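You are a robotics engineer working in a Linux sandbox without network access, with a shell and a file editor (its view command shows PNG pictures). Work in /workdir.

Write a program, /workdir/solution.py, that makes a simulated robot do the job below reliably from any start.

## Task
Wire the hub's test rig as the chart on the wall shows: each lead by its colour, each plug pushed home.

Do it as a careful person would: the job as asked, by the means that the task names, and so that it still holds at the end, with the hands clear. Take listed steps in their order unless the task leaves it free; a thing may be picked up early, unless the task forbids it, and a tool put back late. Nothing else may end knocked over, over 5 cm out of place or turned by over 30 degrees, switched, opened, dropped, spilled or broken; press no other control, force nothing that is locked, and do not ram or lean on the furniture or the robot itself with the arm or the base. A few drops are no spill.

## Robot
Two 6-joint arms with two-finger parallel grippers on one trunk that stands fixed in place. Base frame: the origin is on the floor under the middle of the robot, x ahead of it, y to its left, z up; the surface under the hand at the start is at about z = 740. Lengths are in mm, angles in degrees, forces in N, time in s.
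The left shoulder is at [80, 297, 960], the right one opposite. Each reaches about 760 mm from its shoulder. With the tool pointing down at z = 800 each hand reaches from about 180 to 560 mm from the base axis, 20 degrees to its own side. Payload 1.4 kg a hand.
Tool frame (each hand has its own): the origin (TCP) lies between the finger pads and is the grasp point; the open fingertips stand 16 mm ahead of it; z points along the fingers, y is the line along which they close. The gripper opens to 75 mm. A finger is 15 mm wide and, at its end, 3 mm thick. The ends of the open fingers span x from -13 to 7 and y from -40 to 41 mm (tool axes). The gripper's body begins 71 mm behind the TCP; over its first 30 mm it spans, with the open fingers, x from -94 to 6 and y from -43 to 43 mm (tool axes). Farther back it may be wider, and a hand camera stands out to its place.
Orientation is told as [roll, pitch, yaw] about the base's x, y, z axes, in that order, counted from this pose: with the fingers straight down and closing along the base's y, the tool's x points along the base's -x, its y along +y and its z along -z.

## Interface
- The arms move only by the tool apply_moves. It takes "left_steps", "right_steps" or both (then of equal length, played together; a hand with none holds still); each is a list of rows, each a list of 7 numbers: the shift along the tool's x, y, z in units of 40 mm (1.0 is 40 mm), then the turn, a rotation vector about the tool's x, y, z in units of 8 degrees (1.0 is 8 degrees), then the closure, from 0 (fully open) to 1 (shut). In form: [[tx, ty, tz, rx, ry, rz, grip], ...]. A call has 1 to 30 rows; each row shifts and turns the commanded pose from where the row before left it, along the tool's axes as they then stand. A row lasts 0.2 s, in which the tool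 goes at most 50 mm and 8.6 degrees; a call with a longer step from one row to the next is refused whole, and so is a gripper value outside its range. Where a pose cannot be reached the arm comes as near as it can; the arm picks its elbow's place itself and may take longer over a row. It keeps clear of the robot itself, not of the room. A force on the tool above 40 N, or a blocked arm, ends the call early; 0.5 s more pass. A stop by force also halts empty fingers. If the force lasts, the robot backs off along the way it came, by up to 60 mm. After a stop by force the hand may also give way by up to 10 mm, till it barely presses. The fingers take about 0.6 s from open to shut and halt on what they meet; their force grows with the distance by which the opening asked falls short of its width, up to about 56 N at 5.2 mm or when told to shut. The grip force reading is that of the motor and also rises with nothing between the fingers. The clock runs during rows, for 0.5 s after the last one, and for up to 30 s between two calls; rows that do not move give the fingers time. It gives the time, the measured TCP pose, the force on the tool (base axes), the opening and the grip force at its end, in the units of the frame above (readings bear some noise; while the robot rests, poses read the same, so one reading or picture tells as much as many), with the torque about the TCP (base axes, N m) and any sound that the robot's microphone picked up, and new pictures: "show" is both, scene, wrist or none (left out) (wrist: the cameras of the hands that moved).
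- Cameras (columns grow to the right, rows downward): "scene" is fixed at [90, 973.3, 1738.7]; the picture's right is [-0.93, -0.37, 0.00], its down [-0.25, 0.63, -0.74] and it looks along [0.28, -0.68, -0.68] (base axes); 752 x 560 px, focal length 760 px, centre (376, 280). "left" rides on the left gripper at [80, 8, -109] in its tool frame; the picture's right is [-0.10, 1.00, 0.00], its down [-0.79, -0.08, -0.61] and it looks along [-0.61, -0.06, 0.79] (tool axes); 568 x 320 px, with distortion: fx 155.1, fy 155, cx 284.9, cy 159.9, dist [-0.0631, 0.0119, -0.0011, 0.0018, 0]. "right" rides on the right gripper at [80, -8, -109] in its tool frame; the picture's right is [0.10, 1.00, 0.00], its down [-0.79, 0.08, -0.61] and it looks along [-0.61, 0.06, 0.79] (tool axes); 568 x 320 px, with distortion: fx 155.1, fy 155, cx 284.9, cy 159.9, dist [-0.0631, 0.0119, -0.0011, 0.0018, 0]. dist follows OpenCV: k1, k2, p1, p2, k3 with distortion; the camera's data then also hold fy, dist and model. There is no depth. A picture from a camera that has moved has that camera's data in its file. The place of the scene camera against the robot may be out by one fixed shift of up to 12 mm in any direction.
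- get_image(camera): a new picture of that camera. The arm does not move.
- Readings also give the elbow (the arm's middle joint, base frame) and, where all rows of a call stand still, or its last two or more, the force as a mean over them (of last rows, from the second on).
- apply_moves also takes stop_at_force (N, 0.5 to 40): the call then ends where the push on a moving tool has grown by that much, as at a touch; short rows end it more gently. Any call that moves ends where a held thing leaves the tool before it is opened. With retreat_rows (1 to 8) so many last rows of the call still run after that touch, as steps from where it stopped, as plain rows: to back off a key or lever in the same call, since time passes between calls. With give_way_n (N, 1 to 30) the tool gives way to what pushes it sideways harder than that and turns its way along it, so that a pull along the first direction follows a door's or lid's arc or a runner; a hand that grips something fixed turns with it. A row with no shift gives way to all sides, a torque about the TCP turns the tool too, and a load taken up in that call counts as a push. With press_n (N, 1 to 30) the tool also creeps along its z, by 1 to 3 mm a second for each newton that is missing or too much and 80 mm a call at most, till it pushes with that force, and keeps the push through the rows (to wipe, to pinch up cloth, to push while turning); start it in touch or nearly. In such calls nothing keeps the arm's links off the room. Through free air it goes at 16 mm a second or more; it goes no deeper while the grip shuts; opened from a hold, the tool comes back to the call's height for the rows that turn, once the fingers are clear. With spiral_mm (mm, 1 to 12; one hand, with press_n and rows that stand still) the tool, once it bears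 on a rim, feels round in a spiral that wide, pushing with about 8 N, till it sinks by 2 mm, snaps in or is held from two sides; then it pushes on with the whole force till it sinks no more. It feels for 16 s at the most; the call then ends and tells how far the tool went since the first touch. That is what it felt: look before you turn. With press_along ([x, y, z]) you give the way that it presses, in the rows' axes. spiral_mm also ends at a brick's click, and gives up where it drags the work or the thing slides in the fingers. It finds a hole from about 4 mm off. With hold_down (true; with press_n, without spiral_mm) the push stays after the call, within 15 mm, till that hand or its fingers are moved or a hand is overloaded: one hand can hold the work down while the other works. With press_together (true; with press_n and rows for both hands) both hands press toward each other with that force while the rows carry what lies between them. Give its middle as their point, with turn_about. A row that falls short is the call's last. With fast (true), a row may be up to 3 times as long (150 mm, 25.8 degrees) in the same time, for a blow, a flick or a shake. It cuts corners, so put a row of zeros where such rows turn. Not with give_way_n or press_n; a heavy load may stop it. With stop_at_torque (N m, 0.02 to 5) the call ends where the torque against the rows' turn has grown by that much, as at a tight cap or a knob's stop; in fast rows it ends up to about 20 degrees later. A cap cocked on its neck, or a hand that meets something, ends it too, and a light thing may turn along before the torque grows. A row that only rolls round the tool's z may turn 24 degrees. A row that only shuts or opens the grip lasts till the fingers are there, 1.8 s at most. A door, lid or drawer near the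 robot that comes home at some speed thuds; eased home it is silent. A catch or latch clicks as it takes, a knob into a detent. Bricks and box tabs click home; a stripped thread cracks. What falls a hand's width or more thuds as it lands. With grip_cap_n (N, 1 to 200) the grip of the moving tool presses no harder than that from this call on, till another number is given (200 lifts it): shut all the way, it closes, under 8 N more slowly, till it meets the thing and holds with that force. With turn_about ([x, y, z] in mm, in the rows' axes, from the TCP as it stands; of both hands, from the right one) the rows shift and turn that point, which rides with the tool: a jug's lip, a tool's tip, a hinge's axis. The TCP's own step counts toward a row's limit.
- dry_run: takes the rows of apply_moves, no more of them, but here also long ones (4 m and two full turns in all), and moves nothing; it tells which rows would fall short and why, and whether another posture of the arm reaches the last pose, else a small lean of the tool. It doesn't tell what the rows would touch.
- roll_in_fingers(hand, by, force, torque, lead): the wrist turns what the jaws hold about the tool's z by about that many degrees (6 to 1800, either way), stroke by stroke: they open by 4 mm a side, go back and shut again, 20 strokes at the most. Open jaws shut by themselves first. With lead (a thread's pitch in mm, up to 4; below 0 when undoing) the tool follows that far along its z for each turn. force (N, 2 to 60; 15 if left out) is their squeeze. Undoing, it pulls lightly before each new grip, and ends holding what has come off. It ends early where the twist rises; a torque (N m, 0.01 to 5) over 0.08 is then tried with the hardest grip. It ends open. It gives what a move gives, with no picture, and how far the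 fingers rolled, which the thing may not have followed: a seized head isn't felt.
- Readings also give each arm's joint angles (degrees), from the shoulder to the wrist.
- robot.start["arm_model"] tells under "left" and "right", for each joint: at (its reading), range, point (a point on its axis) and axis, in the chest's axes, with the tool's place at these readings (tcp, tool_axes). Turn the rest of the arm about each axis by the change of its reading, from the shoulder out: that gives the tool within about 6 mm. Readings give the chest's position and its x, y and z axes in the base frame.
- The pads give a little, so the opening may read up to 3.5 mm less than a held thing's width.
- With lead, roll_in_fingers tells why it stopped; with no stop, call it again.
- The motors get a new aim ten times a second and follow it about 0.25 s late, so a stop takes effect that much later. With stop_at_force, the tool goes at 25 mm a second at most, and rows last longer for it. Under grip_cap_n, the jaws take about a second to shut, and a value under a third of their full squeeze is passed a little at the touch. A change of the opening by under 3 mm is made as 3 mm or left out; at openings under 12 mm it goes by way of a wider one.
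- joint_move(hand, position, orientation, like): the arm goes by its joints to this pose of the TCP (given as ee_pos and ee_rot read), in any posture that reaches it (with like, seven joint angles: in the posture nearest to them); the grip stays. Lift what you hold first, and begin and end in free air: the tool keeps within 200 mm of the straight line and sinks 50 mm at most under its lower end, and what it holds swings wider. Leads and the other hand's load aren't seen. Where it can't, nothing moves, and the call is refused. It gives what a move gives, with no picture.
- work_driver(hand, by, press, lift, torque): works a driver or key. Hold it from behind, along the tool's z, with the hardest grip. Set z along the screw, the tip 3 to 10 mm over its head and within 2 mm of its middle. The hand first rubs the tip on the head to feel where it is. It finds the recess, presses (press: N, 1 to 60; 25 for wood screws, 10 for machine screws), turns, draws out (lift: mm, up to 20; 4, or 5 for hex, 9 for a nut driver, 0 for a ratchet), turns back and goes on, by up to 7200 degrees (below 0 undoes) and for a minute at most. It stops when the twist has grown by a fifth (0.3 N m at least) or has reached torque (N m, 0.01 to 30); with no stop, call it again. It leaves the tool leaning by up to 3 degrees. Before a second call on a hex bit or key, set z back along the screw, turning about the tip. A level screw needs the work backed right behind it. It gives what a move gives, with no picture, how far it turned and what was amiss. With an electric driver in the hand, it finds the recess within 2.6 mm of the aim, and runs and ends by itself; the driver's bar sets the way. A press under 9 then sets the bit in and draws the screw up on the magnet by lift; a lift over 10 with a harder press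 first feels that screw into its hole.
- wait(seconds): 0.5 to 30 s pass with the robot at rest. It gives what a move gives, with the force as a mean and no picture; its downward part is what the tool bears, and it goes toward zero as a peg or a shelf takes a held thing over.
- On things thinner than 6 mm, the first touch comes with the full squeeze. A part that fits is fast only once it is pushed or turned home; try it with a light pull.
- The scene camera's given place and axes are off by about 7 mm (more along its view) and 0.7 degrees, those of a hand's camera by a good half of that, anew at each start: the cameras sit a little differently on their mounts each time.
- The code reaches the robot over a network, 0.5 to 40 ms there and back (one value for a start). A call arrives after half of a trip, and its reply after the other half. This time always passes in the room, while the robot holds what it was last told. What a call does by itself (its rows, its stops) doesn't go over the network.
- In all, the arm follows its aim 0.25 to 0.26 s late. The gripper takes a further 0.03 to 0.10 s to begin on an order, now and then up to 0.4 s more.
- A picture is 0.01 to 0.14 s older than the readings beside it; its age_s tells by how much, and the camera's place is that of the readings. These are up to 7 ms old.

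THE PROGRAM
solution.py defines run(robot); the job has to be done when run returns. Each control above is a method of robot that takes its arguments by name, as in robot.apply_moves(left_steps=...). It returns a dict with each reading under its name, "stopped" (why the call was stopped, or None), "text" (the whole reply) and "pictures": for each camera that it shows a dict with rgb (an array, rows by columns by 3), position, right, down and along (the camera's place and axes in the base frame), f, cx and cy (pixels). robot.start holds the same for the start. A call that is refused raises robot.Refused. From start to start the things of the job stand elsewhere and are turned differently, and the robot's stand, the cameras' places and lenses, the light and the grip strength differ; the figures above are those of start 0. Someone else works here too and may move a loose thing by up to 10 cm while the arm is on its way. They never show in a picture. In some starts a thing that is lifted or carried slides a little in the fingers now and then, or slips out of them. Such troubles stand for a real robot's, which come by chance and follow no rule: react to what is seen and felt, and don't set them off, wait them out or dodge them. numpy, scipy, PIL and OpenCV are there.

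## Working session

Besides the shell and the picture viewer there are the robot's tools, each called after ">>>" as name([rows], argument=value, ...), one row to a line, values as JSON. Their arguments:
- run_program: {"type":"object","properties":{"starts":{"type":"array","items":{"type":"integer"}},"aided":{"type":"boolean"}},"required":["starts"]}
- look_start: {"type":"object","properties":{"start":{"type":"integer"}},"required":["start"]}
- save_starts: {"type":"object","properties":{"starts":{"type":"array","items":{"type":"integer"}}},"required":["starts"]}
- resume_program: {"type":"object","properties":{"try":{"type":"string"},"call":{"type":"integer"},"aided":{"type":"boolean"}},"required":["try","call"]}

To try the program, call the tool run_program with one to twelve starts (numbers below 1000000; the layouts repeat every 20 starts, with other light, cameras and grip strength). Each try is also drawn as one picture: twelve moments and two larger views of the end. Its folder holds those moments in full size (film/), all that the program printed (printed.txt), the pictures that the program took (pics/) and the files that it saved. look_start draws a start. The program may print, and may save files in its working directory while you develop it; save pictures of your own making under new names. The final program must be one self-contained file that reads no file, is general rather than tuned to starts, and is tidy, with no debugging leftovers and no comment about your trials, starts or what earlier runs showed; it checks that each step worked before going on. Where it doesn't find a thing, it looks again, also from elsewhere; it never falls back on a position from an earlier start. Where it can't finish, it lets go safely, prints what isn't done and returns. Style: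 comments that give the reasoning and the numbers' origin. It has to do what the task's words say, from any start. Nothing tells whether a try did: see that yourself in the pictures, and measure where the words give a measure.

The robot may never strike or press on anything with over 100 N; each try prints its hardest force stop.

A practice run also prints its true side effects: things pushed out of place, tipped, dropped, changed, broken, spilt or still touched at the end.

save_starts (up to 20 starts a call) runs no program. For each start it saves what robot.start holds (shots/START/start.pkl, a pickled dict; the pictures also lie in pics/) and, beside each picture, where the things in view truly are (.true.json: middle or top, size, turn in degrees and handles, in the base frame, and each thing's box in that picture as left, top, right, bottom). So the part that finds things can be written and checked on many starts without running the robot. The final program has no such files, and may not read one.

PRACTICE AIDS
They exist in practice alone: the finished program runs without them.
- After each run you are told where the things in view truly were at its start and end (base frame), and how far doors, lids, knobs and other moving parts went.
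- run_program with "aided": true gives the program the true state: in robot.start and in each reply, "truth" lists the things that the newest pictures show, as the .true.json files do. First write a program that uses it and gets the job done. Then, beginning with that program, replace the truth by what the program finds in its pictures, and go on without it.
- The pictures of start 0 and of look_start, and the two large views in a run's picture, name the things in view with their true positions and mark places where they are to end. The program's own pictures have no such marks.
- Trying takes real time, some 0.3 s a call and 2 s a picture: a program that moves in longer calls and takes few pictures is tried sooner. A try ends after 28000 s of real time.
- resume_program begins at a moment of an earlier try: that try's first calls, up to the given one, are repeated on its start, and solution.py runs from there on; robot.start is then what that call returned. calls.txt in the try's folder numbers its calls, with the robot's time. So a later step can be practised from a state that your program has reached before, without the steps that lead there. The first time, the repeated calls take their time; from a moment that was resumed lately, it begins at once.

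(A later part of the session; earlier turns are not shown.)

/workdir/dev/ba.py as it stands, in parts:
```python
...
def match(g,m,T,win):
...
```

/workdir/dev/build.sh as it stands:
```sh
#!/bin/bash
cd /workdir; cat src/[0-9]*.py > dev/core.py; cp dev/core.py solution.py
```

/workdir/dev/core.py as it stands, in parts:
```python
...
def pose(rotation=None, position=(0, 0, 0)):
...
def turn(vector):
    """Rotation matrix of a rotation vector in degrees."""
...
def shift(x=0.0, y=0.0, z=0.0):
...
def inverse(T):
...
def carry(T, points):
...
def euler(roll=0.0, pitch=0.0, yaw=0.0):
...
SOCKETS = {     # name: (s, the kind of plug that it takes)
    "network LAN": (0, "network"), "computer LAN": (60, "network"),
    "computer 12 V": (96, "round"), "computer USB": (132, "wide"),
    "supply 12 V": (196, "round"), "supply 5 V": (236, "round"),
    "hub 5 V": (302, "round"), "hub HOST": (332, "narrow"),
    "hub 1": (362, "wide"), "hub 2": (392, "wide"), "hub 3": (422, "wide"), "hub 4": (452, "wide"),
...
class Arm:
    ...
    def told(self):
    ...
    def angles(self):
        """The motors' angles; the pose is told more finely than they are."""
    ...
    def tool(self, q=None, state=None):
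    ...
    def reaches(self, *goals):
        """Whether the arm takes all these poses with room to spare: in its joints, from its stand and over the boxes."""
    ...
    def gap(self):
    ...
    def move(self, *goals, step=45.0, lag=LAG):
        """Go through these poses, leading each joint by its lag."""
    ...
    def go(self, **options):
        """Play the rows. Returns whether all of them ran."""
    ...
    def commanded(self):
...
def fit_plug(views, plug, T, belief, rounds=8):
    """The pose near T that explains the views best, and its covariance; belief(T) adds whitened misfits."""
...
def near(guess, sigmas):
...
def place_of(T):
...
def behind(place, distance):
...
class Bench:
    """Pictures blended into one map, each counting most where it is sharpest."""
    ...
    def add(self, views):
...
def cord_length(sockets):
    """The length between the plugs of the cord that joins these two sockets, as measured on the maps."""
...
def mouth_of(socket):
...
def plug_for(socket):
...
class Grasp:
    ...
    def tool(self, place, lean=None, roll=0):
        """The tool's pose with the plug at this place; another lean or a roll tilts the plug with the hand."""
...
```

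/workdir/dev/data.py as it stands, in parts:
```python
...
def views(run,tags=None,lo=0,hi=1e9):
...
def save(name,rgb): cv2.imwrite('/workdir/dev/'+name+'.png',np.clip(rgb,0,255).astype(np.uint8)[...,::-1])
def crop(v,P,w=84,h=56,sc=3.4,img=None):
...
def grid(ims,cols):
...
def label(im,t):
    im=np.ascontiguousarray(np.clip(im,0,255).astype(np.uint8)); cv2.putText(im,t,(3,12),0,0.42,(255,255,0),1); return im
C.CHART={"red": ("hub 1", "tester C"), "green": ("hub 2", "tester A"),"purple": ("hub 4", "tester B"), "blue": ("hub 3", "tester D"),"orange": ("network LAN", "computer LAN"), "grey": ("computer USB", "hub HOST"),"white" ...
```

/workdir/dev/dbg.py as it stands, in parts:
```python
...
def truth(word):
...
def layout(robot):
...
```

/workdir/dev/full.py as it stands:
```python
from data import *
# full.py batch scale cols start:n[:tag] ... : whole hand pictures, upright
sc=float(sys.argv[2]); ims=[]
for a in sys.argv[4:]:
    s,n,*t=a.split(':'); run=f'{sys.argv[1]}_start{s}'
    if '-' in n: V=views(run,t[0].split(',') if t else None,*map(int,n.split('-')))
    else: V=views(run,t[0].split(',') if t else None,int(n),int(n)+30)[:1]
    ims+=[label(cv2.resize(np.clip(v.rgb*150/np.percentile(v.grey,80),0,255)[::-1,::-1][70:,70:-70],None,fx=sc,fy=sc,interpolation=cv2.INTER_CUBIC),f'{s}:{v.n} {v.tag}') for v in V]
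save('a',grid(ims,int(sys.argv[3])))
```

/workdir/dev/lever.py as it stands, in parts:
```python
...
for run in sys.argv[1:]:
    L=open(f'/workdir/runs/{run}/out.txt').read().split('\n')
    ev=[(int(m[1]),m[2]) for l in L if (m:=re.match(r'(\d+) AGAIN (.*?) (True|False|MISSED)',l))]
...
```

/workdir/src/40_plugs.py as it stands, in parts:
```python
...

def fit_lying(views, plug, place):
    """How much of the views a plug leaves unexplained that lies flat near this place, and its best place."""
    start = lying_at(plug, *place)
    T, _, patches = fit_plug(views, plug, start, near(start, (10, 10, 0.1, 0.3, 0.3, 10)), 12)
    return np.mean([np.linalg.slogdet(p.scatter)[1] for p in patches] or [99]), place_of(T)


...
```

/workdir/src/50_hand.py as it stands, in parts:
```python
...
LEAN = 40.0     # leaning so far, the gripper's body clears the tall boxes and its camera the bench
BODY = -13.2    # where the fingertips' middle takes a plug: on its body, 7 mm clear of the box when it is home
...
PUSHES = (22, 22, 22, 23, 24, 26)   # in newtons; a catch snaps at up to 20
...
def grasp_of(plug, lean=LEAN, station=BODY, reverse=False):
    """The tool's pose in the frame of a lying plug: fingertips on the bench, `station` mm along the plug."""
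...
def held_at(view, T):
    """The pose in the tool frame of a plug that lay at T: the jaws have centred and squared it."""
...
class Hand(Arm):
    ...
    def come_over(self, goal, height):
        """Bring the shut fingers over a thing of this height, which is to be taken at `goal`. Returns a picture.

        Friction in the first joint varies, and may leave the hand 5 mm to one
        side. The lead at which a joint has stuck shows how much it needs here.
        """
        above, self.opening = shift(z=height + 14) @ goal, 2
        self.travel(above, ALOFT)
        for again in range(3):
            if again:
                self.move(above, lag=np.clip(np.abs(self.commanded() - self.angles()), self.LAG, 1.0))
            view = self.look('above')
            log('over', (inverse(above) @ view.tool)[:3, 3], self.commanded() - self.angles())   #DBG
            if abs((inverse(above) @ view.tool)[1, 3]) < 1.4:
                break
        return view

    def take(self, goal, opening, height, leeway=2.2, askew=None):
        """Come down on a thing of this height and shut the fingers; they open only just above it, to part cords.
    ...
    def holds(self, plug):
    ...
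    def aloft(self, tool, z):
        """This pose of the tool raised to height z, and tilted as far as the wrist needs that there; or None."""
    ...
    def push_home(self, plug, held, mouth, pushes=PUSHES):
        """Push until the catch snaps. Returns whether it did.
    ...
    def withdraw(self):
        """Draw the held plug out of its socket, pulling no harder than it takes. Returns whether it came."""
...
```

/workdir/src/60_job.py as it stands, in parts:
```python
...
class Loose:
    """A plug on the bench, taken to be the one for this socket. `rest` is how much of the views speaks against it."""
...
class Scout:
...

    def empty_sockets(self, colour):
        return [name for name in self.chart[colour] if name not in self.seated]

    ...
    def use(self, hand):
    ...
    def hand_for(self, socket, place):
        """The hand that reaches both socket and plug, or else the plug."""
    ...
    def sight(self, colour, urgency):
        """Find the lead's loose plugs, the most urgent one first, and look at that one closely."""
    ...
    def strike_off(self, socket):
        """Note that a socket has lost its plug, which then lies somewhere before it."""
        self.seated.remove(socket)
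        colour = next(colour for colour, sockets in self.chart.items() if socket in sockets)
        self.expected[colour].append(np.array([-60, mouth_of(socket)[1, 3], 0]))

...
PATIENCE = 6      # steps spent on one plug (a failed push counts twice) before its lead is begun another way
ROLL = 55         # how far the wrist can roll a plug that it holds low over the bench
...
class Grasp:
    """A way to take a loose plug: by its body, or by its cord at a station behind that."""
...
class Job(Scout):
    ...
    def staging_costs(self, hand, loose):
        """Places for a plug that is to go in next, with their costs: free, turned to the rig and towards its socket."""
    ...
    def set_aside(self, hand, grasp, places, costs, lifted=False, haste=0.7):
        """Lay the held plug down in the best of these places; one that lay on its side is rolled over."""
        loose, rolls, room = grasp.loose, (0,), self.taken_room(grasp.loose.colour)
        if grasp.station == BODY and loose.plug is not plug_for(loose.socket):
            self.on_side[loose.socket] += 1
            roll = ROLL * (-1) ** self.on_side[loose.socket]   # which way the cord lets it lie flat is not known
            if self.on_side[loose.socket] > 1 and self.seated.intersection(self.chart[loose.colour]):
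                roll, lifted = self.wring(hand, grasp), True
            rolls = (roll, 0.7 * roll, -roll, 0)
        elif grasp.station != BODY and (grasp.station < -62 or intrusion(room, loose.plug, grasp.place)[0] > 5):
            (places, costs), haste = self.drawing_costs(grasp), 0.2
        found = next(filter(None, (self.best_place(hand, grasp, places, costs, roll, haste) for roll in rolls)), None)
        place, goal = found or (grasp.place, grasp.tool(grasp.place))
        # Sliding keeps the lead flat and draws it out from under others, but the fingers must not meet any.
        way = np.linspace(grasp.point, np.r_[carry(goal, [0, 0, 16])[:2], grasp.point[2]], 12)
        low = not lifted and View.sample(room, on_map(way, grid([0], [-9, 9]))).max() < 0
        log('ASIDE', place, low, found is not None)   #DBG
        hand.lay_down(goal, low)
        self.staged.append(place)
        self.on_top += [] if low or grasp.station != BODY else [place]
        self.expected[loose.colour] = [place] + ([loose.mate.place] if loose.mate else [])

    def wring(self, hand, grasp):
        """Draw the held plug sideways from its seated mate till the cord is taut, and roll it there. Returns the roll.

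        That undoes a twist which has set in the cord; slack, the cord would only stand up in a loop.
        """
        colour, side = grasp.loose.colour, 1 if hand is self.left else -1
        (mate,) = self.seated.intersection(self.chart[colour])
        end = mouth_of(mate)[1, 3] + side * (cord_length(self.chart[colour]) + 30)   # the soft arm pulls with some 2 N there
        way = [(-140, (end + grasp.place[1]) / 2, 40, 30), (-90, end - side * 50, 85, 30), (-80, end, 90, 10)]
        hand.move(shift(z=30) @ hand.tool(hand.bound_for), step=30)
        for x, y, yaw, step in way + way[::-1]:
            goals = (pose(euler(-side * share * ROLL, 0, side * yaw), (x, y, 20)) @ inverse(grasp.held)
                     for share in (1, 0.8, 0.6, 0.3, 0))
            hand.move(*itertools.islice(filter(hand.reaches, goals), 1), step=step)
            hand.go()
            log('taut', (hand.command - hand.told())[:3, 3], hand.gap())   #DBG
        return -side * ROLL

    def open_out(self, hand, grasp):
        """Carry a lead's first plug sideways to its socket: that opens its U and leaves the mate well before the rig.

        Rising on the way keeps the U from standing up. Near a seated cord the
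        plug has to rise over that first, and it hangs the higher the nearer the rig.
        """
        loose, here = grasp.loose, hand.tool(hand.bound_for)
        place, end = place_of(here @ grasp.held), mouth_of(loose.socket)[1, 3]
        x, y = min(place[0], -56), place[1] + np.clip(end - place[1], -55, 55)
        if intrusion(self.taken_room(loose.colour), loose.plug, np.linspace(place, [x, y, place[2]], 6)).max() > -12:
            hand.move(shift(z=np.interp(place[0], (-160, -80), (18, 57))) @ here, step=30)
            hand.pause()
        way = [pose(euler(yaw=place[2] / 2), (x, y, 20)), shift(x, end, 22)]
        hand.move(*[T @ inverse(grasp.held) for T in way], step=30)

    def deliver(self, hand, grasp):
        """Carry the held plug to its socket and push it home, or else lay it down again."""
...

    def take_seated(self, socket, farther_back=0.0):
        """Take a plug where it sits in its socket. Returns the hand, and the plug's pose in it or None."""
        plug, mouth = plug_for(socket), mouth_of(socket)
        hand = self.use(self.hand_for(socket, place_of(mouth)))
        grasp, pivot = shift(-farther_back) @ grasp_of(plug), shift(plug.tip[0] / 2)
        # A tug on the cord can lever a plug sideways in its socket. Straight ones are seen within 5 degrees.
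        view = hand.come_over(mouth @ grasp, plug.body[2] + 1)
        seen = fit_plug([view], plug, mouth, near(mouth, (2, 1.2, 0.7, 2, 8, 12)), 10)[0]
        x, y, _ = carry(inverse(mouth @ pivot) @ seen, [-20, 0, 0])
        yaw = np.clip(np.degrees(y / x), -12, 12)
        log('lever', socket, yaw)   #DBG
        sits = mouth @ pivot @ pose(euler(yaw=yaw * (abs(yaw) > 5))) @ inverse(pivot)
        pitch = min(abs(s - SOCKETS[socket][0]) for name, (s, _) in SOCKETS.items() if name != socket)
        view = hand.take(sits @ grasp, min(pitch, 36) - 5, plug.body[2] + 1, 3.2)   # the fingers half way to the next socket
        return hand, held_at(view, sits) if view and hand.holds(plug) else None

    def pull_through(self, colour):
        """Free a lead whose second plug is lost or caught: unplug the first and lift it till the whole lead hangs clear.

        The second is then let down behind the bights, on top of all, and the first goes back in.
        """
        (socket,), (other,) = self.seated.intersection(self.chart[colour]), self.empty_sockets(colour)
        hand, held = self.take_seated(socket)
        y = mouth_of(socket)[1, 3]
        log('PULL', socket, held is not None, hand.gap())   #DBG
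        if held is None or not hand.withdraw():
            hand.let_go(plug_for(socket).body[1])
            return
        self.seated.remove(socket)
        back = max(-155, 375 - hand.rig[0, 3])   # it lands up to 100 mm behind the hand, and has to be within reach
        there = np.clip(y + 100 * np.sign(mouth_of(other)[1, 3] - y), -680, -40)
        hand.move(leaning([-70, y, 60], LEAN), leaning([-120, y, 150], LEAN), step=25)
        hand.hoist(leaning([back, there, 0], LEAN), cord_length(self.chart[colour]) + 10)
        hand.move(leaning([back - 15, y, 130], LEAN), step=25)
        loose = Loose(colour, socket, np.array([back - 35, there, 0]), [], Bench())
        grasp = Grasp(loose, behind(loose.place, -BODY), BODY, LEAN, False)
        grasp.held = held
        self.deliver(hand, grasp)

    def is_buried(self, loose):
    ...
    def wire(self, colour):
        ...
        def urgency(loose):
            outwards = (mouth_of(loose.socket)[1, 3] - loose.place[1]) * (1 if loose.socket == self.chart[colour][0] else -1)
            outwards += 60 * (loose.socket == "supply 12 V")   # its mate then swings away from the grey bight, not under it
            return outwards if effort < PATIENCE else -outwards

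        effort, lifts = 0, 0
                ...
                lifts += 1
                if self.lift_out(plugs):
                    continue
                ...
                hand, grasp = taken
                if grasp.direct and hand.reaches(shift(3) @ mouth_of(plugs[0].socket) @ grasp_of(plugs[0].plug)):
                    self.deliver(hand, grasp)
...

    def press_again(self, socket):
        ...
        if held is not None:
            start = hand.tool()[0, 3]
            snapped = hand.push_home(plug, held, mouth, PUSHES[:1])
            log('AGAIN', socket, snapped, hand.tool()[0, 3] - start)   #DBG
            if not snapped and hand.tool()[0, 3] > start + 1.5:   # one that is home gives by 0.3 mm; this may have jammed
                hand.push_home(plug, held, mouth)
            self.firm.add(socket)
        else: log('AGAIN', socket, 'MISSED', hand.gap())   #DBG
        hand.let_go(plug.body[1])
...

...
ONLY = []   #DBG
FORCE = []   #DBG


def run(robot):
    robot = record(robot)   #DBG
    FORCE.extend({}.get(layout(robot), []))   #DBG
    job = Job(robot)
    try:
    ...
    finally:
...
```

```bash
cd /workdir/dev && python seg.py 031 68 655 668 | cut -c1-180; python seg.py 031 68 846 915 | grep -v INSPECT | cut -c1-180; python full.py 031 1.0 2 68:655-666:above,down,shut
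```

```text
657 over [0.12 2.33 0.32] [-0.08  0.63  0.63 -0.87  0.54  0.13] 
659 over [1.06 0.83 0.31] [ 0.03 -0.38  0.35 -0.56  0.7   0.23] 
659 lever tester C -6.98 
661 over [ 3.18 -0.49 -0.35] [ 0.28  0.81 -0.8   0.6   0.65  0.54] 
663 down [-0.11  0.26 -0.02] [-1.38 -0.2  -2.43] [-0.2 -0.4  1.2] 
665 AGAIN tester C MISSED 0.00 
668 over [-0.49 -0.68  0.88] [ 0.09  0.62  0.38 -0.17 -0.17 -0.27] 
668 lever tester B -0.67 
850 over [3.62 0.47 0.21] [ 0.04  0.8  -0.1  -0.45  0.69  0.05] 
850 lever tester C -4.44 
852 over [4.26 0.2  0.13] [ 0.31 -0.17 -0.9   0.64  0.83 -0.27] 
854 down [-0.39  0.69  0.06] [-2.53  1.01 -3.48] [-0.5  0.1  1. ] 
856 AGAIN tester C MISSED 0.00 
877 over [3.72 1.45 0.47] [-0.01  0.64 -0.16 -0.13  0.54 -0.32] 
879 over [ 6.15 -0.08 -0.18] [ 0.01 -0.22 -1.    0.44  0.58 -0.47] 
879 lever tester C -3.74 
881 over [2.81 0.2  0.31] [-0.03 -0.31 -0.72 -0.54  0.34 -0.39] 
883 down [-0.14  0.23  0.13] [-1.88  0.17 -3.55] [-1.6  0.4  3.6] 
885 AGAIN tester C MISSED 0.00 
906 over [3.61 1.79 0.95] [ 0.1   0.53 -0.05 -0.19  0.73 -0.27] 
908 over [ 5.67 -0.33  0.43] [ 0.09 -0.72 -0.91  0.59  0.93 -0.35] 
908 lever tester C -5.43 
910 over [ 3.12  0.2  -0.43] [ 0.26  0.15 -0.71  0.51  0.78  0.27] 
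911 SOUND apply_moves 'pop' 
912 down [-0.19  0.54 -0.  ] [-2.13  0.46 -4.38] [ 2.6 -0.4 -1. ] 
914 AGAIN tester C MISSED 0.00 
```

View /workdir/dev/a.png

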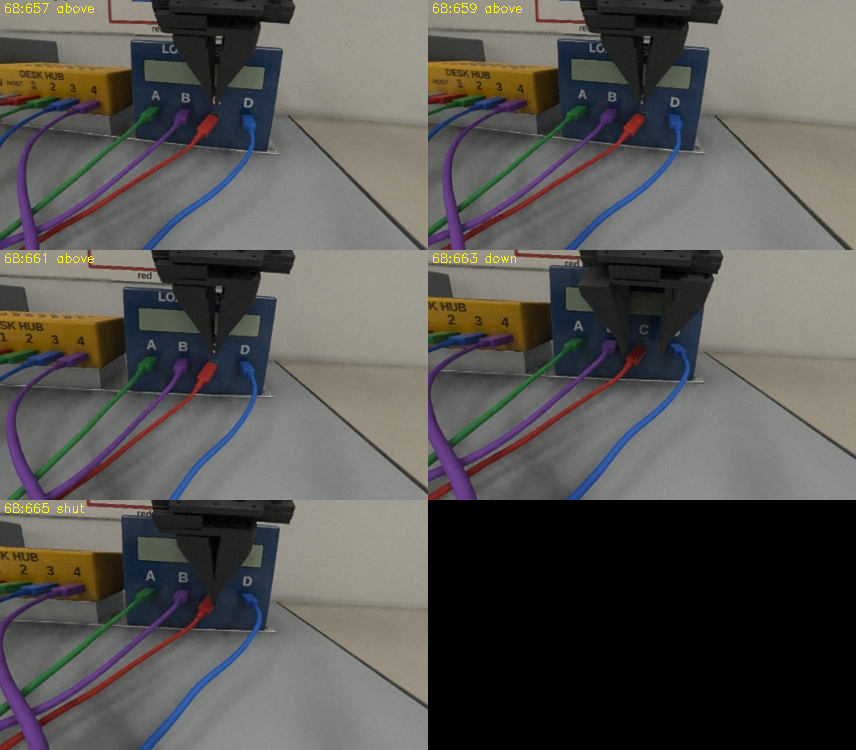

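```bash
cd /workdir/dev && cat lever.py; cat > lever2.py <<'E'
from data import *
import re
for run in sys.argv[1:]:
    ev=[(int(l.split()[0]),re.match(r'\d+ lever (.*) (\S+)\s*$',l)[1]) for l in open(f'/workdir/runs/{run}/out.txt') if ' lever ' in l]
    V={v.n:v for v in views(run,['above'],min(n for n,_ in ev)-6)}
    out=[]
    for n,socket in ev:
        plug,mouth=C.plug_for(socket),C.mouth_of(socket); pivot=C.shift(plug.tip[0]/2)
        seen=C.fit_plug([V[n]],plug,mouth,C.near(mouth,(2,1.2,0.7,2,8,12)),10)[0]
        x,y,z=C.carry(C.inverse(mouth@pivot)@seen,[-20,0,0])
        t=[t for t in V[n].truth if 'plug' in t['name'] and np.linalg.norm(np.array(t['centre'])[1:]-C.carry(V[n].rig@mouth,[-14,0,0])[1:]-[0,6])<14]
        out.append('%s:%.0f/%.0f/%.1f%s'%(socket.replace('tester','t').replace('computer','pc').replace(' ',''),np.degrees(y/x),np.degrees(-z/x),seen[0,3],'(%d)'%(90-t[0]['tilt']) if t else ''))
    print(run,' '.join(out))
E
python lever2.py 031_start68 031_start73 031_start75 031_start64 031_start50
```

```text
from data import *
import re,glob
col={s:c for c,ss in C.CHART.items() for s in ss}
NOM={'wide':527.4,'narrow':526,'round':528,'network':529.4}
rows=[]
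for run in sys.argv[1:]:
    L=open(f'/workdir/runs/{run}/out.txt').read().split('\n')
    ev=[(int(m[1]),m[2]) for l in L if (m:=re.match(r'(\d+) AGAIN (.*?) (True|False|MISSED)',l))]
    V=views(run,['above'],ev[0][0]-12)
    for n,sock in ev:
        v=[v for v in V if v.n<n][-1]
        kind=C.SOCKETS[sock][1]; plug=C.PLUGS[kind]; mouth=C.mouth_of(sock)
        T,d,P=C.fit_plug([v],plug,mouth,C.near(mouth,(2,1.2,0.7,2,8,12)),10)
        x=C.nudge_of(C.inverse(mouth)@T); p=C.carry(C.inverse(mouth)@T,[-16,0,0])-[-16,0,0]
        y0=round((v.rig[1,3]-37)/50)*50+37; y=y0-C.SOCKETS[sock][0]
        TT=[t for t in v.truth or [] if col[sock] in t['name'] and 'plug' in t['name'] and kind in t['name'] and abs(t['centre'][1]-y)<12]
        tr=''
        if TT:
            t=TT[0]; xx=t['centre'][0]; tr=(round(xx-NOM[kind]+(50 if xx<500 else 0),1),t['centre'][1]-y,t['centre'][2]-788,t['yaw'],t['tilt'])
        off=v.tool[:3,3]-(C.shift(-3,0,1+plug.body[2]+14)@mouth@C.grasp_of(plug))[:3,3]
        X,Y,_=C.carry(C.inverse(mouth@C.shift(plug.tip[0]/2))@T,[-20,0,0]); yaw=np.degrees(Y/X)
        if abs(yaw)>4 or tr and abs(tr[3]%180-90)>4: print(round(yaw,1),run[4:],n,f'{sock:13s}',tr)
031_start68 tD:-2/-3/1.3 tC:-7/-0/-0.1 tB:-1/-2/0.1 tA:-1/-3/1.6(0) hub4:-0/-3/0.4 hub3:-0/-1/0.2 hub2:0/-2/0.3(1) hub1:4/1/-0.3 hubHOST:0/-3/0.3(0) hub5V:0/-3/0.3(-1) supply5V:1/-6/0.2(0) supply12V:1/-0/0.8(0) pcUSB:4/-7/-0.1(-4) pc12V:-0/3/1.3(0) pcLAN:1/-1/1.1(0) networkLAN:1/-1/1.7(1) tC:-4/6/-0.9 tC:-4/7/0.2 tC:-5/6/-0.6 tD:-1/-3/0.3 hub1:6/-3/-1.3 networkLAN:1/0/1.4(2) pcLAN:1/-1/1.2(0) pc12V:0/4/0.7(0) pcUSB:0/-2/-0.2(-2) supply12V:1/-3/0.1(0) supply5V:1/-5/-0.2(0) hub5V:0/-2/-0.1(0) hubHOST:-1/-2/-0.3(0) hub1:3/-2/-0.5 hub2:-0/-4/-0.3(-3) hub3:0/-3/-0.1 hub4:-0/-4/0.5 tA:-2/-4/1.1(-1) tB:-3/-2/0.3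 tC:-1/-1/0.5 tD:-3/-3/1.1
031_start73 supply12V:-2/-3/0.6(1) tD:-1/-3/0.6 tC:-2/-6/1.1 tB:-1/-2/0.6 tA:-1/-3/0.7(0) hub4:-1/-2/-0.1 hub3:-0/-1/-0.4 hub2:0/-2/0.1(0) hub1:0/-4/-1.2 hubHOST:-8/1/-2.1(-13) hub5V:-1/-3/-0.1(-1) supply5V:1/-4/-0.0(-1) supply12V:0/0/0.8(1) pcUSB:7/1/-1.6(-3) pc12V:2/-3/0.7(1) pcLAN:1/-5/0.8(-1) networkLAN:1/-1/0.5(-1) pcUSB:-0/1/-0.2(-1) tD:-2/-3/1.0 tC:-2/-9/-0.0 tB:-1/-2/1.4 tA:-1/-0/0.8(0) hub4:-1/-2/0.7 hub3:-0/-0/-0.0 hub2:-0/-1/-0.5(0) hub1:0/-3/1.1 hubHOST:-1/-3/-0.3(0) hub5V:-3/-3/-0.0(-1) supply5V:-1/-6/-0.4(-2) supply12V:1/-2/0.3(0) pcUSB:0/-1/0.3(0) pc12V:-1/-3/-0.6(1) pcLAN:1/-4/1.0(-1) networkLAN:1/-2/1.2(0)
031_start75 supply12V:1/-3/0.5(1) tD:-1/-2/1.6 tC:-2/-5/1.4 tB:-2/-7/1.3 tA:-1/-3/1.3(0) hub4:-0/-1/-0.1 hub3:0/-0/-0.3 hub2:-0/-2/0.0(0) hub1:0/-2/-0.1 hubHOST:-0/-3/-0.8(-1) hub5V:-0/-2/-0.1(0) supply5V:1/-5/-0.0(0) supply12V:1/-2/0.6(0) pcUSB:0/-1/0.3(0) pc12V:0/2/2.5(0) pcLAN:0/-1/1.1(0) networkLAN:0/-2/0.9(0)
031_start64 hub4:-0/-4/0.8 tD:-2/-1/0.7 tC:-2/-5/0.5 tB:-2/-6/0.0 tA:-1/-3/1.5(-1) hub4:-1/-2/0.2 hub3:0/0/-0.3 hub2:-0/-2/-0.5(0) hub1:2/-5/-0.7 hubHOST:-0/-3/0.2(0) hub5V:-0/-5/-0.2(1) supply5V:2/-10/0.0(0) supply12V:0/0/0.1(0) pcUSB:0/-2/0.0(0) pc12V:0/5/1.3(-1) pcLAN:1/-2/1.9(1) networkLAN:0/-1/0.1(0)
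031_start50 tD:-2/-4/1.3 tC:-4/-10/0.6 tB:-1/-5/0.6 tA:-1/-4/0.6(0) hub4:0/-2/0.1 hub3:-0/-1/0.4 hub2:0/-2/0.2(0) hub1:0/-2/-0.4 hubHOST:-0/-3/-0.9(0) hub5V:0/-4/0.2(-1) supply5V:2/-8/-0.0(0) supply12V:1/-2/0.6(-1) pcUSB:2/-4/0.1(-1) pc12V:-0/3/2.2(-2) pcLAN:0/-0/1.0(1) networkLAN:1/-0/0.7(0)
```

```bash
cd /workdir/dev && python - <<'E'
from data import *
V=views('031_start68',['above','down','shut','inspect'],640,915)
m=C.mouth_of('tester C'); ims=[]
for v in V:
    if v.n in (659,663,665,850,854,856,908,912,914) or v.tag=='inspect' and abs(v.tool[1,3]+640)<60 and v.n<700:
        ims.append(label(crop(v,C.carry(m,[-15,0,-3]),70,56,4.2),'%d %s'%(v.n,v.tag)))
save('a',grid(ims,4))
E
```

```text
(no output)
```

View /workdir/dev/a.png

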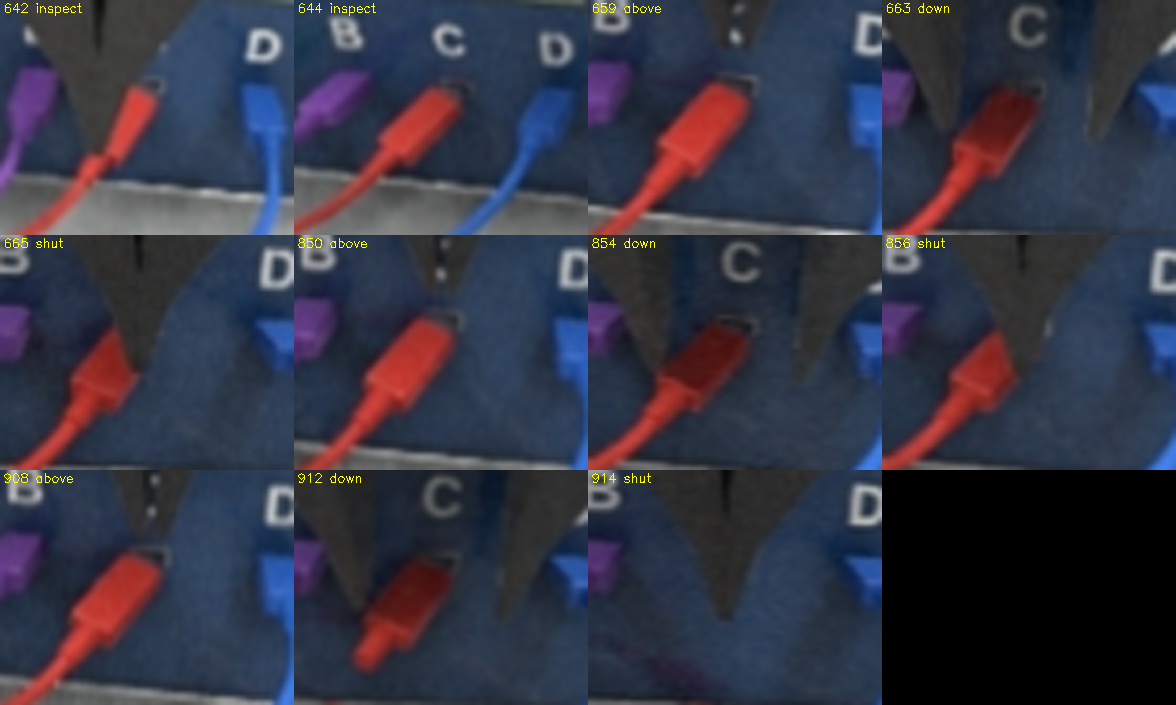

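```bash
cd /workdir/dev && cat > lever3.py <<'E'
from data import *
import re
for run in sys.argv[1:]:
    ev=[(int(l.split()[0]),re.match(r'\d+ lever (.*) (\S+)\s*$',l)[1]) for l in open(f'/workdir/runs/{run}/out.txt') if ' lever ' in l]
    V={v.n:v for v in views(run,['above'],min(n for n,_ in ev)-6)}
    out=[]
    for n,socket in ev:
        plug,mouth=C.plug_for(socket),C.mouth_of(socket); pivot=C.shift(plug.tip[0]/2); res=[]
        for pitch,yaw in ((0,0),(-22,-18),(-22,0),(-22,18)):
            st=mouth@pivot@C.pose(C.euler(0,pitch,yaw))@C.inverse(pivot)@C.shift(-2*(pitch!=0))
            seen,_,P=C.fit_plug([V[n]],plug,st,C.near(st,(2,1.2,0.7,2,8,12)),10)
            x,y,z=C.carry(C.inverse(mouth@pivot)@seen,[-20,0,0])
            res.append((np.linalg.slogdet(P[0].scatter)[1],np.degrees(y/x),np.degrees(-z/x)))
        b=min(res[1:])
        if b[0]<res[0][0]+0.2 and b[2]<-12: out.append('%d %s: %.1f(%.0f/%.0f) %.1f(%.0f/%.0f);'%(n,socket,*res[0],*b))
    print(run,' '.join(out))
E
python lever3.py 031_start68 031_start73 031_start75 031_start64 031_start50; grep INSPECT ../runs/031_start68/out.txt | grep "tester C"; grep INSPECT ../runs/031_start73/out.txt | grep "HOST"
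```

```text
031_start68 659 tester C: 11.6(-7/-0) 11.0(-30/-28); 850 tester C: 11.4(-4/6) 10.8(-30/-29); 879 tester C: 11.6(-4/7) 11.2(-31/-30); 908 tester C: 11.5(-5/6) 10.8(-29/-28);
031_start73 866 hub HOST: 10.9(-8/1) 9.9(-26/-19);
031_start75 
031_start64 
031_start50 
644 INSPECT tester C [0.16 0.22] [0.]
848 INSPECT tester C [0.18 0.27] [0.]
874 INSPECT tester C [0.21 0.18] [0.]
903 INSPECT tester C [0.26 0.09] [0.]
945 INSPECT tester C [0.85 0.73] [0.]
1199 INSPECT tester C [-0.04 -0.03] [0.]
1405 INSPECT tester C [-0.03 -0.02] [0.]
774 INSPECT hub HOST [0.55 0.76 0.56] [0.]
984 INSPECT hub HOST [0.98 0.96 0.96] [0.]
1258 INSPECT hub HOST [0.02 0.04 0.29] [0.]
1498 INSPECT hub HOST [-0.02  0.06  0.25] [0.]
```

```bash
cd /workdir && cp -r src old/src031b && python - <<'E'
import re
p='src/60_job.py'; s=open(p).read()
a=s.index("        if grasp.station == BODY and loose.plug is not plug_for(loose.socket):\n            self.on_side")
b=s.index("        elif grasp.station != BODY and (grasp.station < -62")
s=s[:a]+'''        if grasp.station == BODY and (loose.plug is not plug_for(loose.socket) or WRING):
            self.on_side[loose.socket] += 1
            roll = ROLL * (-1) ** self.on_side[loose.socket]   # which way the cord lets it lie flat is not known
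            if self.seated.intersection(self.chart[loose.colour]) and not grasp.reverse:
                roll, lifted = self.wring(hand, loose), True
            rolls = (roll, 0.7 * roll, 0)
'''+s[b:]
a=s.index("    def wring(self"); b=s.index("    def open_out")
s=s[:a]+'''    def wring(self, hand, loose):
        """Carry the held plug in an arc over its seated mate and back. Returns the roll that goes the same way.

        A twist that has set in the cord holds the plug on its side, and brings it back from any roll
        of the wrist. The arc twists the cord by some 300 degrees, of which it keeps about a quarter turn.
        """
        (mate,) = self.seated.intersection(self.chart[loose.colour])
        y, radius = mouth_of(mate)[1, 3], cord_length(self.chart[loose.colour]) - 48   # a slacker cord would throw a loop
        side, way = np.sign(mouth_of(loose.socket)[1, 3] - y), []
        for angle, yaw in ((25, 0), (55, 0), (90, 10), (120, 40), (145, 65))[:WRING[0] if WRING else 9]:
            bend = (-110, y + side * radius * np.cos(np.radians(angle)), radius * np.sin(np.radians(angle)))
            tool = pose(euler(yaw=-side * yaw), bend) @ shift(50) @ grasp_of(loose.plug)   # the cord bends behind its cone
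            way += [tool for tool in [hand.aloft(tool, tool[2, 3])] if tool is not None]
        hand.move(shift(z=50) @ hand.tool(hand.bound_for), *way, step=35)
        hand.go(); log('WRING', len(way), (hand.command - hand.told())[:3, 3], hand.gap(), truth(loose.colour))   #DBG
        hand.move(*way[::-1], step=35)
        hand.go()
        return -side * ROLL

'''+s[b:]
a=s.index("    def take_seated(self"); b=s.index("    def pull_through")
s=s[:a]+'''    def take_seated(self, socket, farther_back=0.0):
        """Take a plug where it sits in its socket. Returns the hand, and the plug's pose in it or None.

        One that hangs half out can't be held straight, so it is unplugged and laid on the bench.
        """
        plug, mouth = plug_for(socket), mouth_of(socket)
        hand = self.use(self.hand_for(socket, place_of(mouth)))
        grasp = shift(-farther_back) @ grasp_of(plug)
        pitch, yaw = fit_seated(hand.come_over(mouth @ grasp, plug.body[2] + 1), plug, mouth)
        log('lever', socket, yaw); log('droop', pitch)   #DBG
        sits = levered(plug, mouth, 0, np.clip(yaw, -12, 12))   # turned farther, the hand would meet the box
        aside = carry(levered(plug, mouth, pitch, 0.8 * yaw), [BODY, 0, 0]) - carry(sits, [BODY, 0, 0])
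        aside *= [0, 1, 1] * np.array(pitch < 0)
        spacing = min(abs(s - SOCKETS[socket][0]) for name, (s, _) in SOCKETS.items() if name != socket)
        opening = min(spacing, 36) - 5 - abs(aside[1])   # the fingers half way to the next socket
        view = hand.take(shift(*aside) @ sits @ grasp, opening, plug.body[2] + 1 - aside[2], 3.2)
        if not (view and hand.holds(plug)):
            return hand, None
        if pitch == 0:
            return hand, held_at(view, sits)
        log('HANGS', socket)   #DBG
        if hand.withdraw():
            self.strike_off(socket)
            grasp = self.holding(socket, np.array([-80, mouth[1, 3], 0]), inverse(grasp))
            self.set_aside(hand, grasp, *self.staging_costs(hand, grasp.loose), lifted=True)
        return hand, None

    def holding(self, socket, place, held):
        """The grasp on a plug that was not picked up from the bench, as if it had lain at this place."""
        loose = Loose(self.colour_for(socket), socket, place, [], Bench())
        grasp = Grasp(loose, behind(place, -BODY), BODY, LEAN, False)
        grasp.held = held
        return grasp

'''+s[b:]
s=s.replace('''        loose = Loose(colour, socket, np.array([back - 35, there, 0]), [], Bench())
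        grasp = Grasp(loose, behind(loose.place, -BODY), BODY, LEAN, False)
        grasp.held = held
        self.deliver(hand, grasp)
''','''        self.deliver(hand, self.holding(socket, np.array([back - 35, there, 0]), held))
''')
s=s.replace('''        colour = next(colour for colour, sockets in self.chart.items() if socket in sockets)
        self.expected[colour].append(''','''        self.expected[self.colour_for(socket)].append(''')
s=s.replace('''    def empty_sockets(self, colour):''','''    def colour_for(self, socket):
        return next(colour for colour, sockets in self.chart.items() if socket in sockets)

    def empty_sockets(self, colour):''')
a=s.index("            start = hand.tool()[0, 3]\n"); b=s.index("        else: log('AGAIN', socket, 'MISSED'")
s=s[:a]+'''            start = hand.tool()[0, 3]
            snapped = hand.push_home(plug, held, mouth, PUSHES[:1])   # straight, as rocking can lever a seated plug out
            log('AGAIN', socket, snapped, hand.tool()[0, 3] - start)   #DBG
            if abs(hand.tool()[0, 3] - start) < 1.5:   # one that is home gives by 0.3 mm; any other gets another turn
                self.firm.add(socket)
'''+s[b:]
s=s.replace('''            return outwards if effort < PATIENCE else -outwards
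''','''            stubborn = self.on_side[loose.socket] // 2   # such a one can be wrung once its mate is in
            return (outwards if effort < PATIENCE else -outwards) - 999 * stubborn
''')
s=s.replace('''                if grasp.direct and hand.reaches(shift(3)''','''                if WRING and len(empty) == 1:   #DBG
                    self.set_aside(hand, grasp, *self.staging_costs(hand, plugs[0])); effort = 0; self.staged = []; WRING.pop(0)   #DBG
                    if not WRING: self.sight(colour, urgency); return   #DBG
                    continue   #DBG
                if grasp.direct and hand.reaches(shift(3)''')
s=s.replace("FORCE = []   #DBG\n","FORCE = []   #DBG\nWRING = []   #DBG\n")
open(p,'w').write(s)

p='src/40_plugs.py'; s=open(p).read()
s=s.replace('''def fit_lying(views, plug, place):''','''def unexplained(patches):
    return np.mean([np.linalg.slogdet(p.scatter)[1] for p in patches] or [99])


def fit_lying(views, plug, place):''')
s=s.replace("    return np.mean([np.linalg.slogdet(p.scatter)[1] for p in patches] or [99]), place_of(T)","    return unexplained(patches), place_of(T)")
s=s.rstrip('\n')+'''


def levered(plug, mouth, pitch, yaw):
    """The pose of a seated plug that has been turned about the middle of its tip."""
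    return mouth @ shift(plug.tip[0] / 2) @ pose(euler(0, pitch, yaw)) @ shift(-plug.tip[0] / 2)


def fit_seated(view, plug, mouth):
    """The pitch and yaw of a seated plug, which a tug on its cord can lever by 30 degrees.

    Straight ones are seen within 10 and 5 degrees, so less counts as none.
    """
    fits = []
    for pitch, yaw, out in ((0, 0, 0), (-22, -18, 2), (-22, 0, 2), (-22, 18, 2)):
        start = levered(plug, mouth, pitch, yaw) @ shift(-out)
        seen, _, patches = fit_plug([view], plug, start, near(start, (2, 1.2, 0.7, 2, 8, 12)), 10)
        x, y, z = carry(inverse(mouth) @ seen, [-20, 0, 0]) - [plug.tip[0] / 2, 0, 0]
        fits.append((unexplained(patches) + 0.1 * out, *np.degrees(np.arctan([-z / x, y / x]))))
    _, pitch, yaw = min(fits)
    return pitch * (pitch < -14), yaw * (abs(yaw) > 5)

'''
open(p,'w').write(s)
p='src/50_hand.py'; s=open(p).read()
s=s.replace("lag=np.clip(np.abs(self.commanded() - self.angles()), self.LAG, 1.0))","lag=np.clip(np.abs(self.commanded() - self.angles()) + 0.1, self.LAG, 1.0))")
open(p,'w').write(s)
E
bash dev/build.sh; cd dev; python - <<'E'
from data import *
import re,time
for run in ('031_start68','031_start73','031_start79','031_start97','031_start43','031_start40'):
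    ev=[(int(l.split()[0]),re.match(r'\d+ lever (.*) (\S+)\s*$',l)[1]) for l in open(f'/workdir/runs/{run}/out.txt') if ' lever ' in l]
    V={v.n:v for v in views(run,['above'],min(n for n,_ in ev)-6)}; t=time.time()
    print(run,[(n,s,np.round(r).tolist()) for n,s in ev for r in [C.fit_seated(V[n],C.plug_for(s),C.mouth_of(s))] if any(r)],(time.time()-t)/len(ev))
E
```

```text
031_start68 [(659, 'tester C', [-26.0, -28.0]), (850, 'tester C', [-27.0, -28.0]), (879, 'tester C', [-28.0, -28.0]), (908, 'tester C', [-26.0, -27.0]), (1072, 'hub 1', [-0.0, 6.0])] 0.39885008012926254
031_start73 [(866, 'hub HOST', [-19.0, -25.0]), (919, 'computer USB', [0.0, 7.0])] 0.38459598316865806
031_start79 [] 0.4135074085659451
031_start97 [(1206, 'tester B', [-19.0, 16.0]), (1224, 'tester C', [-0.0, -5.0])] 0.39199964702129364
031_start43 [] 0.422575443983078
031_start40 [] 0.37790001928806305
```

```bash
cd /workdir && python - <<'E'
p='src/60_job.py'; s=open(p).read()
s=s.replace("or WRING):","or WRING and loose.colour in ONLY and len(self.empty_sockets(loose.colour)) == 1):")
s=s.replace("    FORCE.extend({}.get(layout(robot), []))   #DBG\n","    k = layout(robot); ONLY.append('grey' if k > 7 else 'red'); WRING.extend([[5, 5, 5, 5], [4, 4, 4, 4], [3, 5, 4, 3]][k % 3])   #DBG\n")
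open(p,'w').write(s)
E
bash dev/build.sh; python -c "import ast;ast.parse(open('solution.py').read())"; cd dev; timeout 500 python mock2.py 019 8 1 | tail -5; grep -c . /tmp/mock.txt; grep -E "WRING|Trace|Error" /tmp/mock.txt | head
```

```text
0
Traceback (most recent call last):
  File "/workdir/dev/mock2.py", line 45, in <module>
    J.survey=survey; J.find_rig=lambda:True; C.TIME_LIMIT=int(sys.argv[4]); C.FORCE+=['purple','white','red','orange']
                                                              ~~~~~~~~^^^
IndexError: list index out of range
```

```bash
cd /workdir/dev; sed -n 40,60p mock2.py; timeout 550 python mock2.py 019 8 1 500 | tail -5; grep -c . /tmp/mock.txt; grep -E "WRING|HANGS|Trace|Error" /tmp/mock.txt | head -5
```

```text
    J.chart={"red": ("hub 1", "tester C"), "green": ("hub 2", "tester A"),"purple": ("hub 4", "tester B"), "blue": ("hub 3", "tester D"),"orange": ("network LAN", "computer LAN"), "grey": ("computer USB", "hub HOST"),"white": ("supply 5 V", "hub 5 V"), "black": ("computer 12 V", "supply 12 V")}
    for colour,sockets in J.chart.items():
        J.expected[colour]=[np.array([-100.0,C.mouth_of(n)[1,3],0]) for n in sockets]
        J.expected[colour]=J.spots(B,colour) or J.expected[colour]
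    return True
J.survey=survey; J.find_rig=lambda:True; C.TIME_LIMIT=int(sys.argv[4]); C.FORCE+=['purple','white','red','orange']
J.seated=set(C.SOCKETS); J.inspect=lambda:None
import cProfile,pstats
t=time.time(); cProfile.run('J.work(); J.finish()','/tmp/prof'); print('cpu',time.time()-t,'clock',clock)
pstats.Stats('/tmp/prof').sort_stats('cumtime').print_stats(8)
111
57 HANGS hub HOST
Traceback (most recent call last):
  File "/workdir/dev/mock2.py", line 48, in <module>
    t=time.time(); cProfile.run('J.work(); J.finish()','/tmp/prof'); print('cpu',time.time()-t,'clock',clock)
                   ~~~~~~~~~~~~^^^^^^^^^^^^^^^^^^^^^^^^^^^^^^^^^^^^
    return _pyprofile._Utils(Profile).run(statement, filename, sort)
           ~~~~~~~~~~~~~~~~~~~~~~~~~~~~~~^^^^^^^^^^^^^^^^^^^^^^^^^^^
    prof.run(statement)
    ~~~~~~~~^^^^^^^^^^^
    return self.runctx(cmd, dict, dict)
           ~~~~~~~~~~~^^^^^^^^^^^^^^^^^
    exec(cmd, globals, locals)
    ~~~~^^^^^^^^^^^^^^^^^^^^^^
  File "<string>", line 1, in <module>
  File "/workdir/dev/core.py", line 2213, in work
    self.wire(colour)
    ~~~~~~~~~^^^^^^^^
  File "/workdir/dev/core.py", line 2164, in wire
    self.make_room(colour)
    ~~~~~~~~~~~~~~^^^^^^^^
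  File "/workdir/dev/core.py", line 2044, in make_room
    plugs = self.sight(other, lambda loose: depth(loose.place))
  File "/workdir/dev/core.py", line 1664, in sight
    socket = min(self.empty_sockets(colour), key=lambda name: abs(mouth_of(name)[1, 3] - aim[1]))
ValueError: min() iterable argument is empty
```

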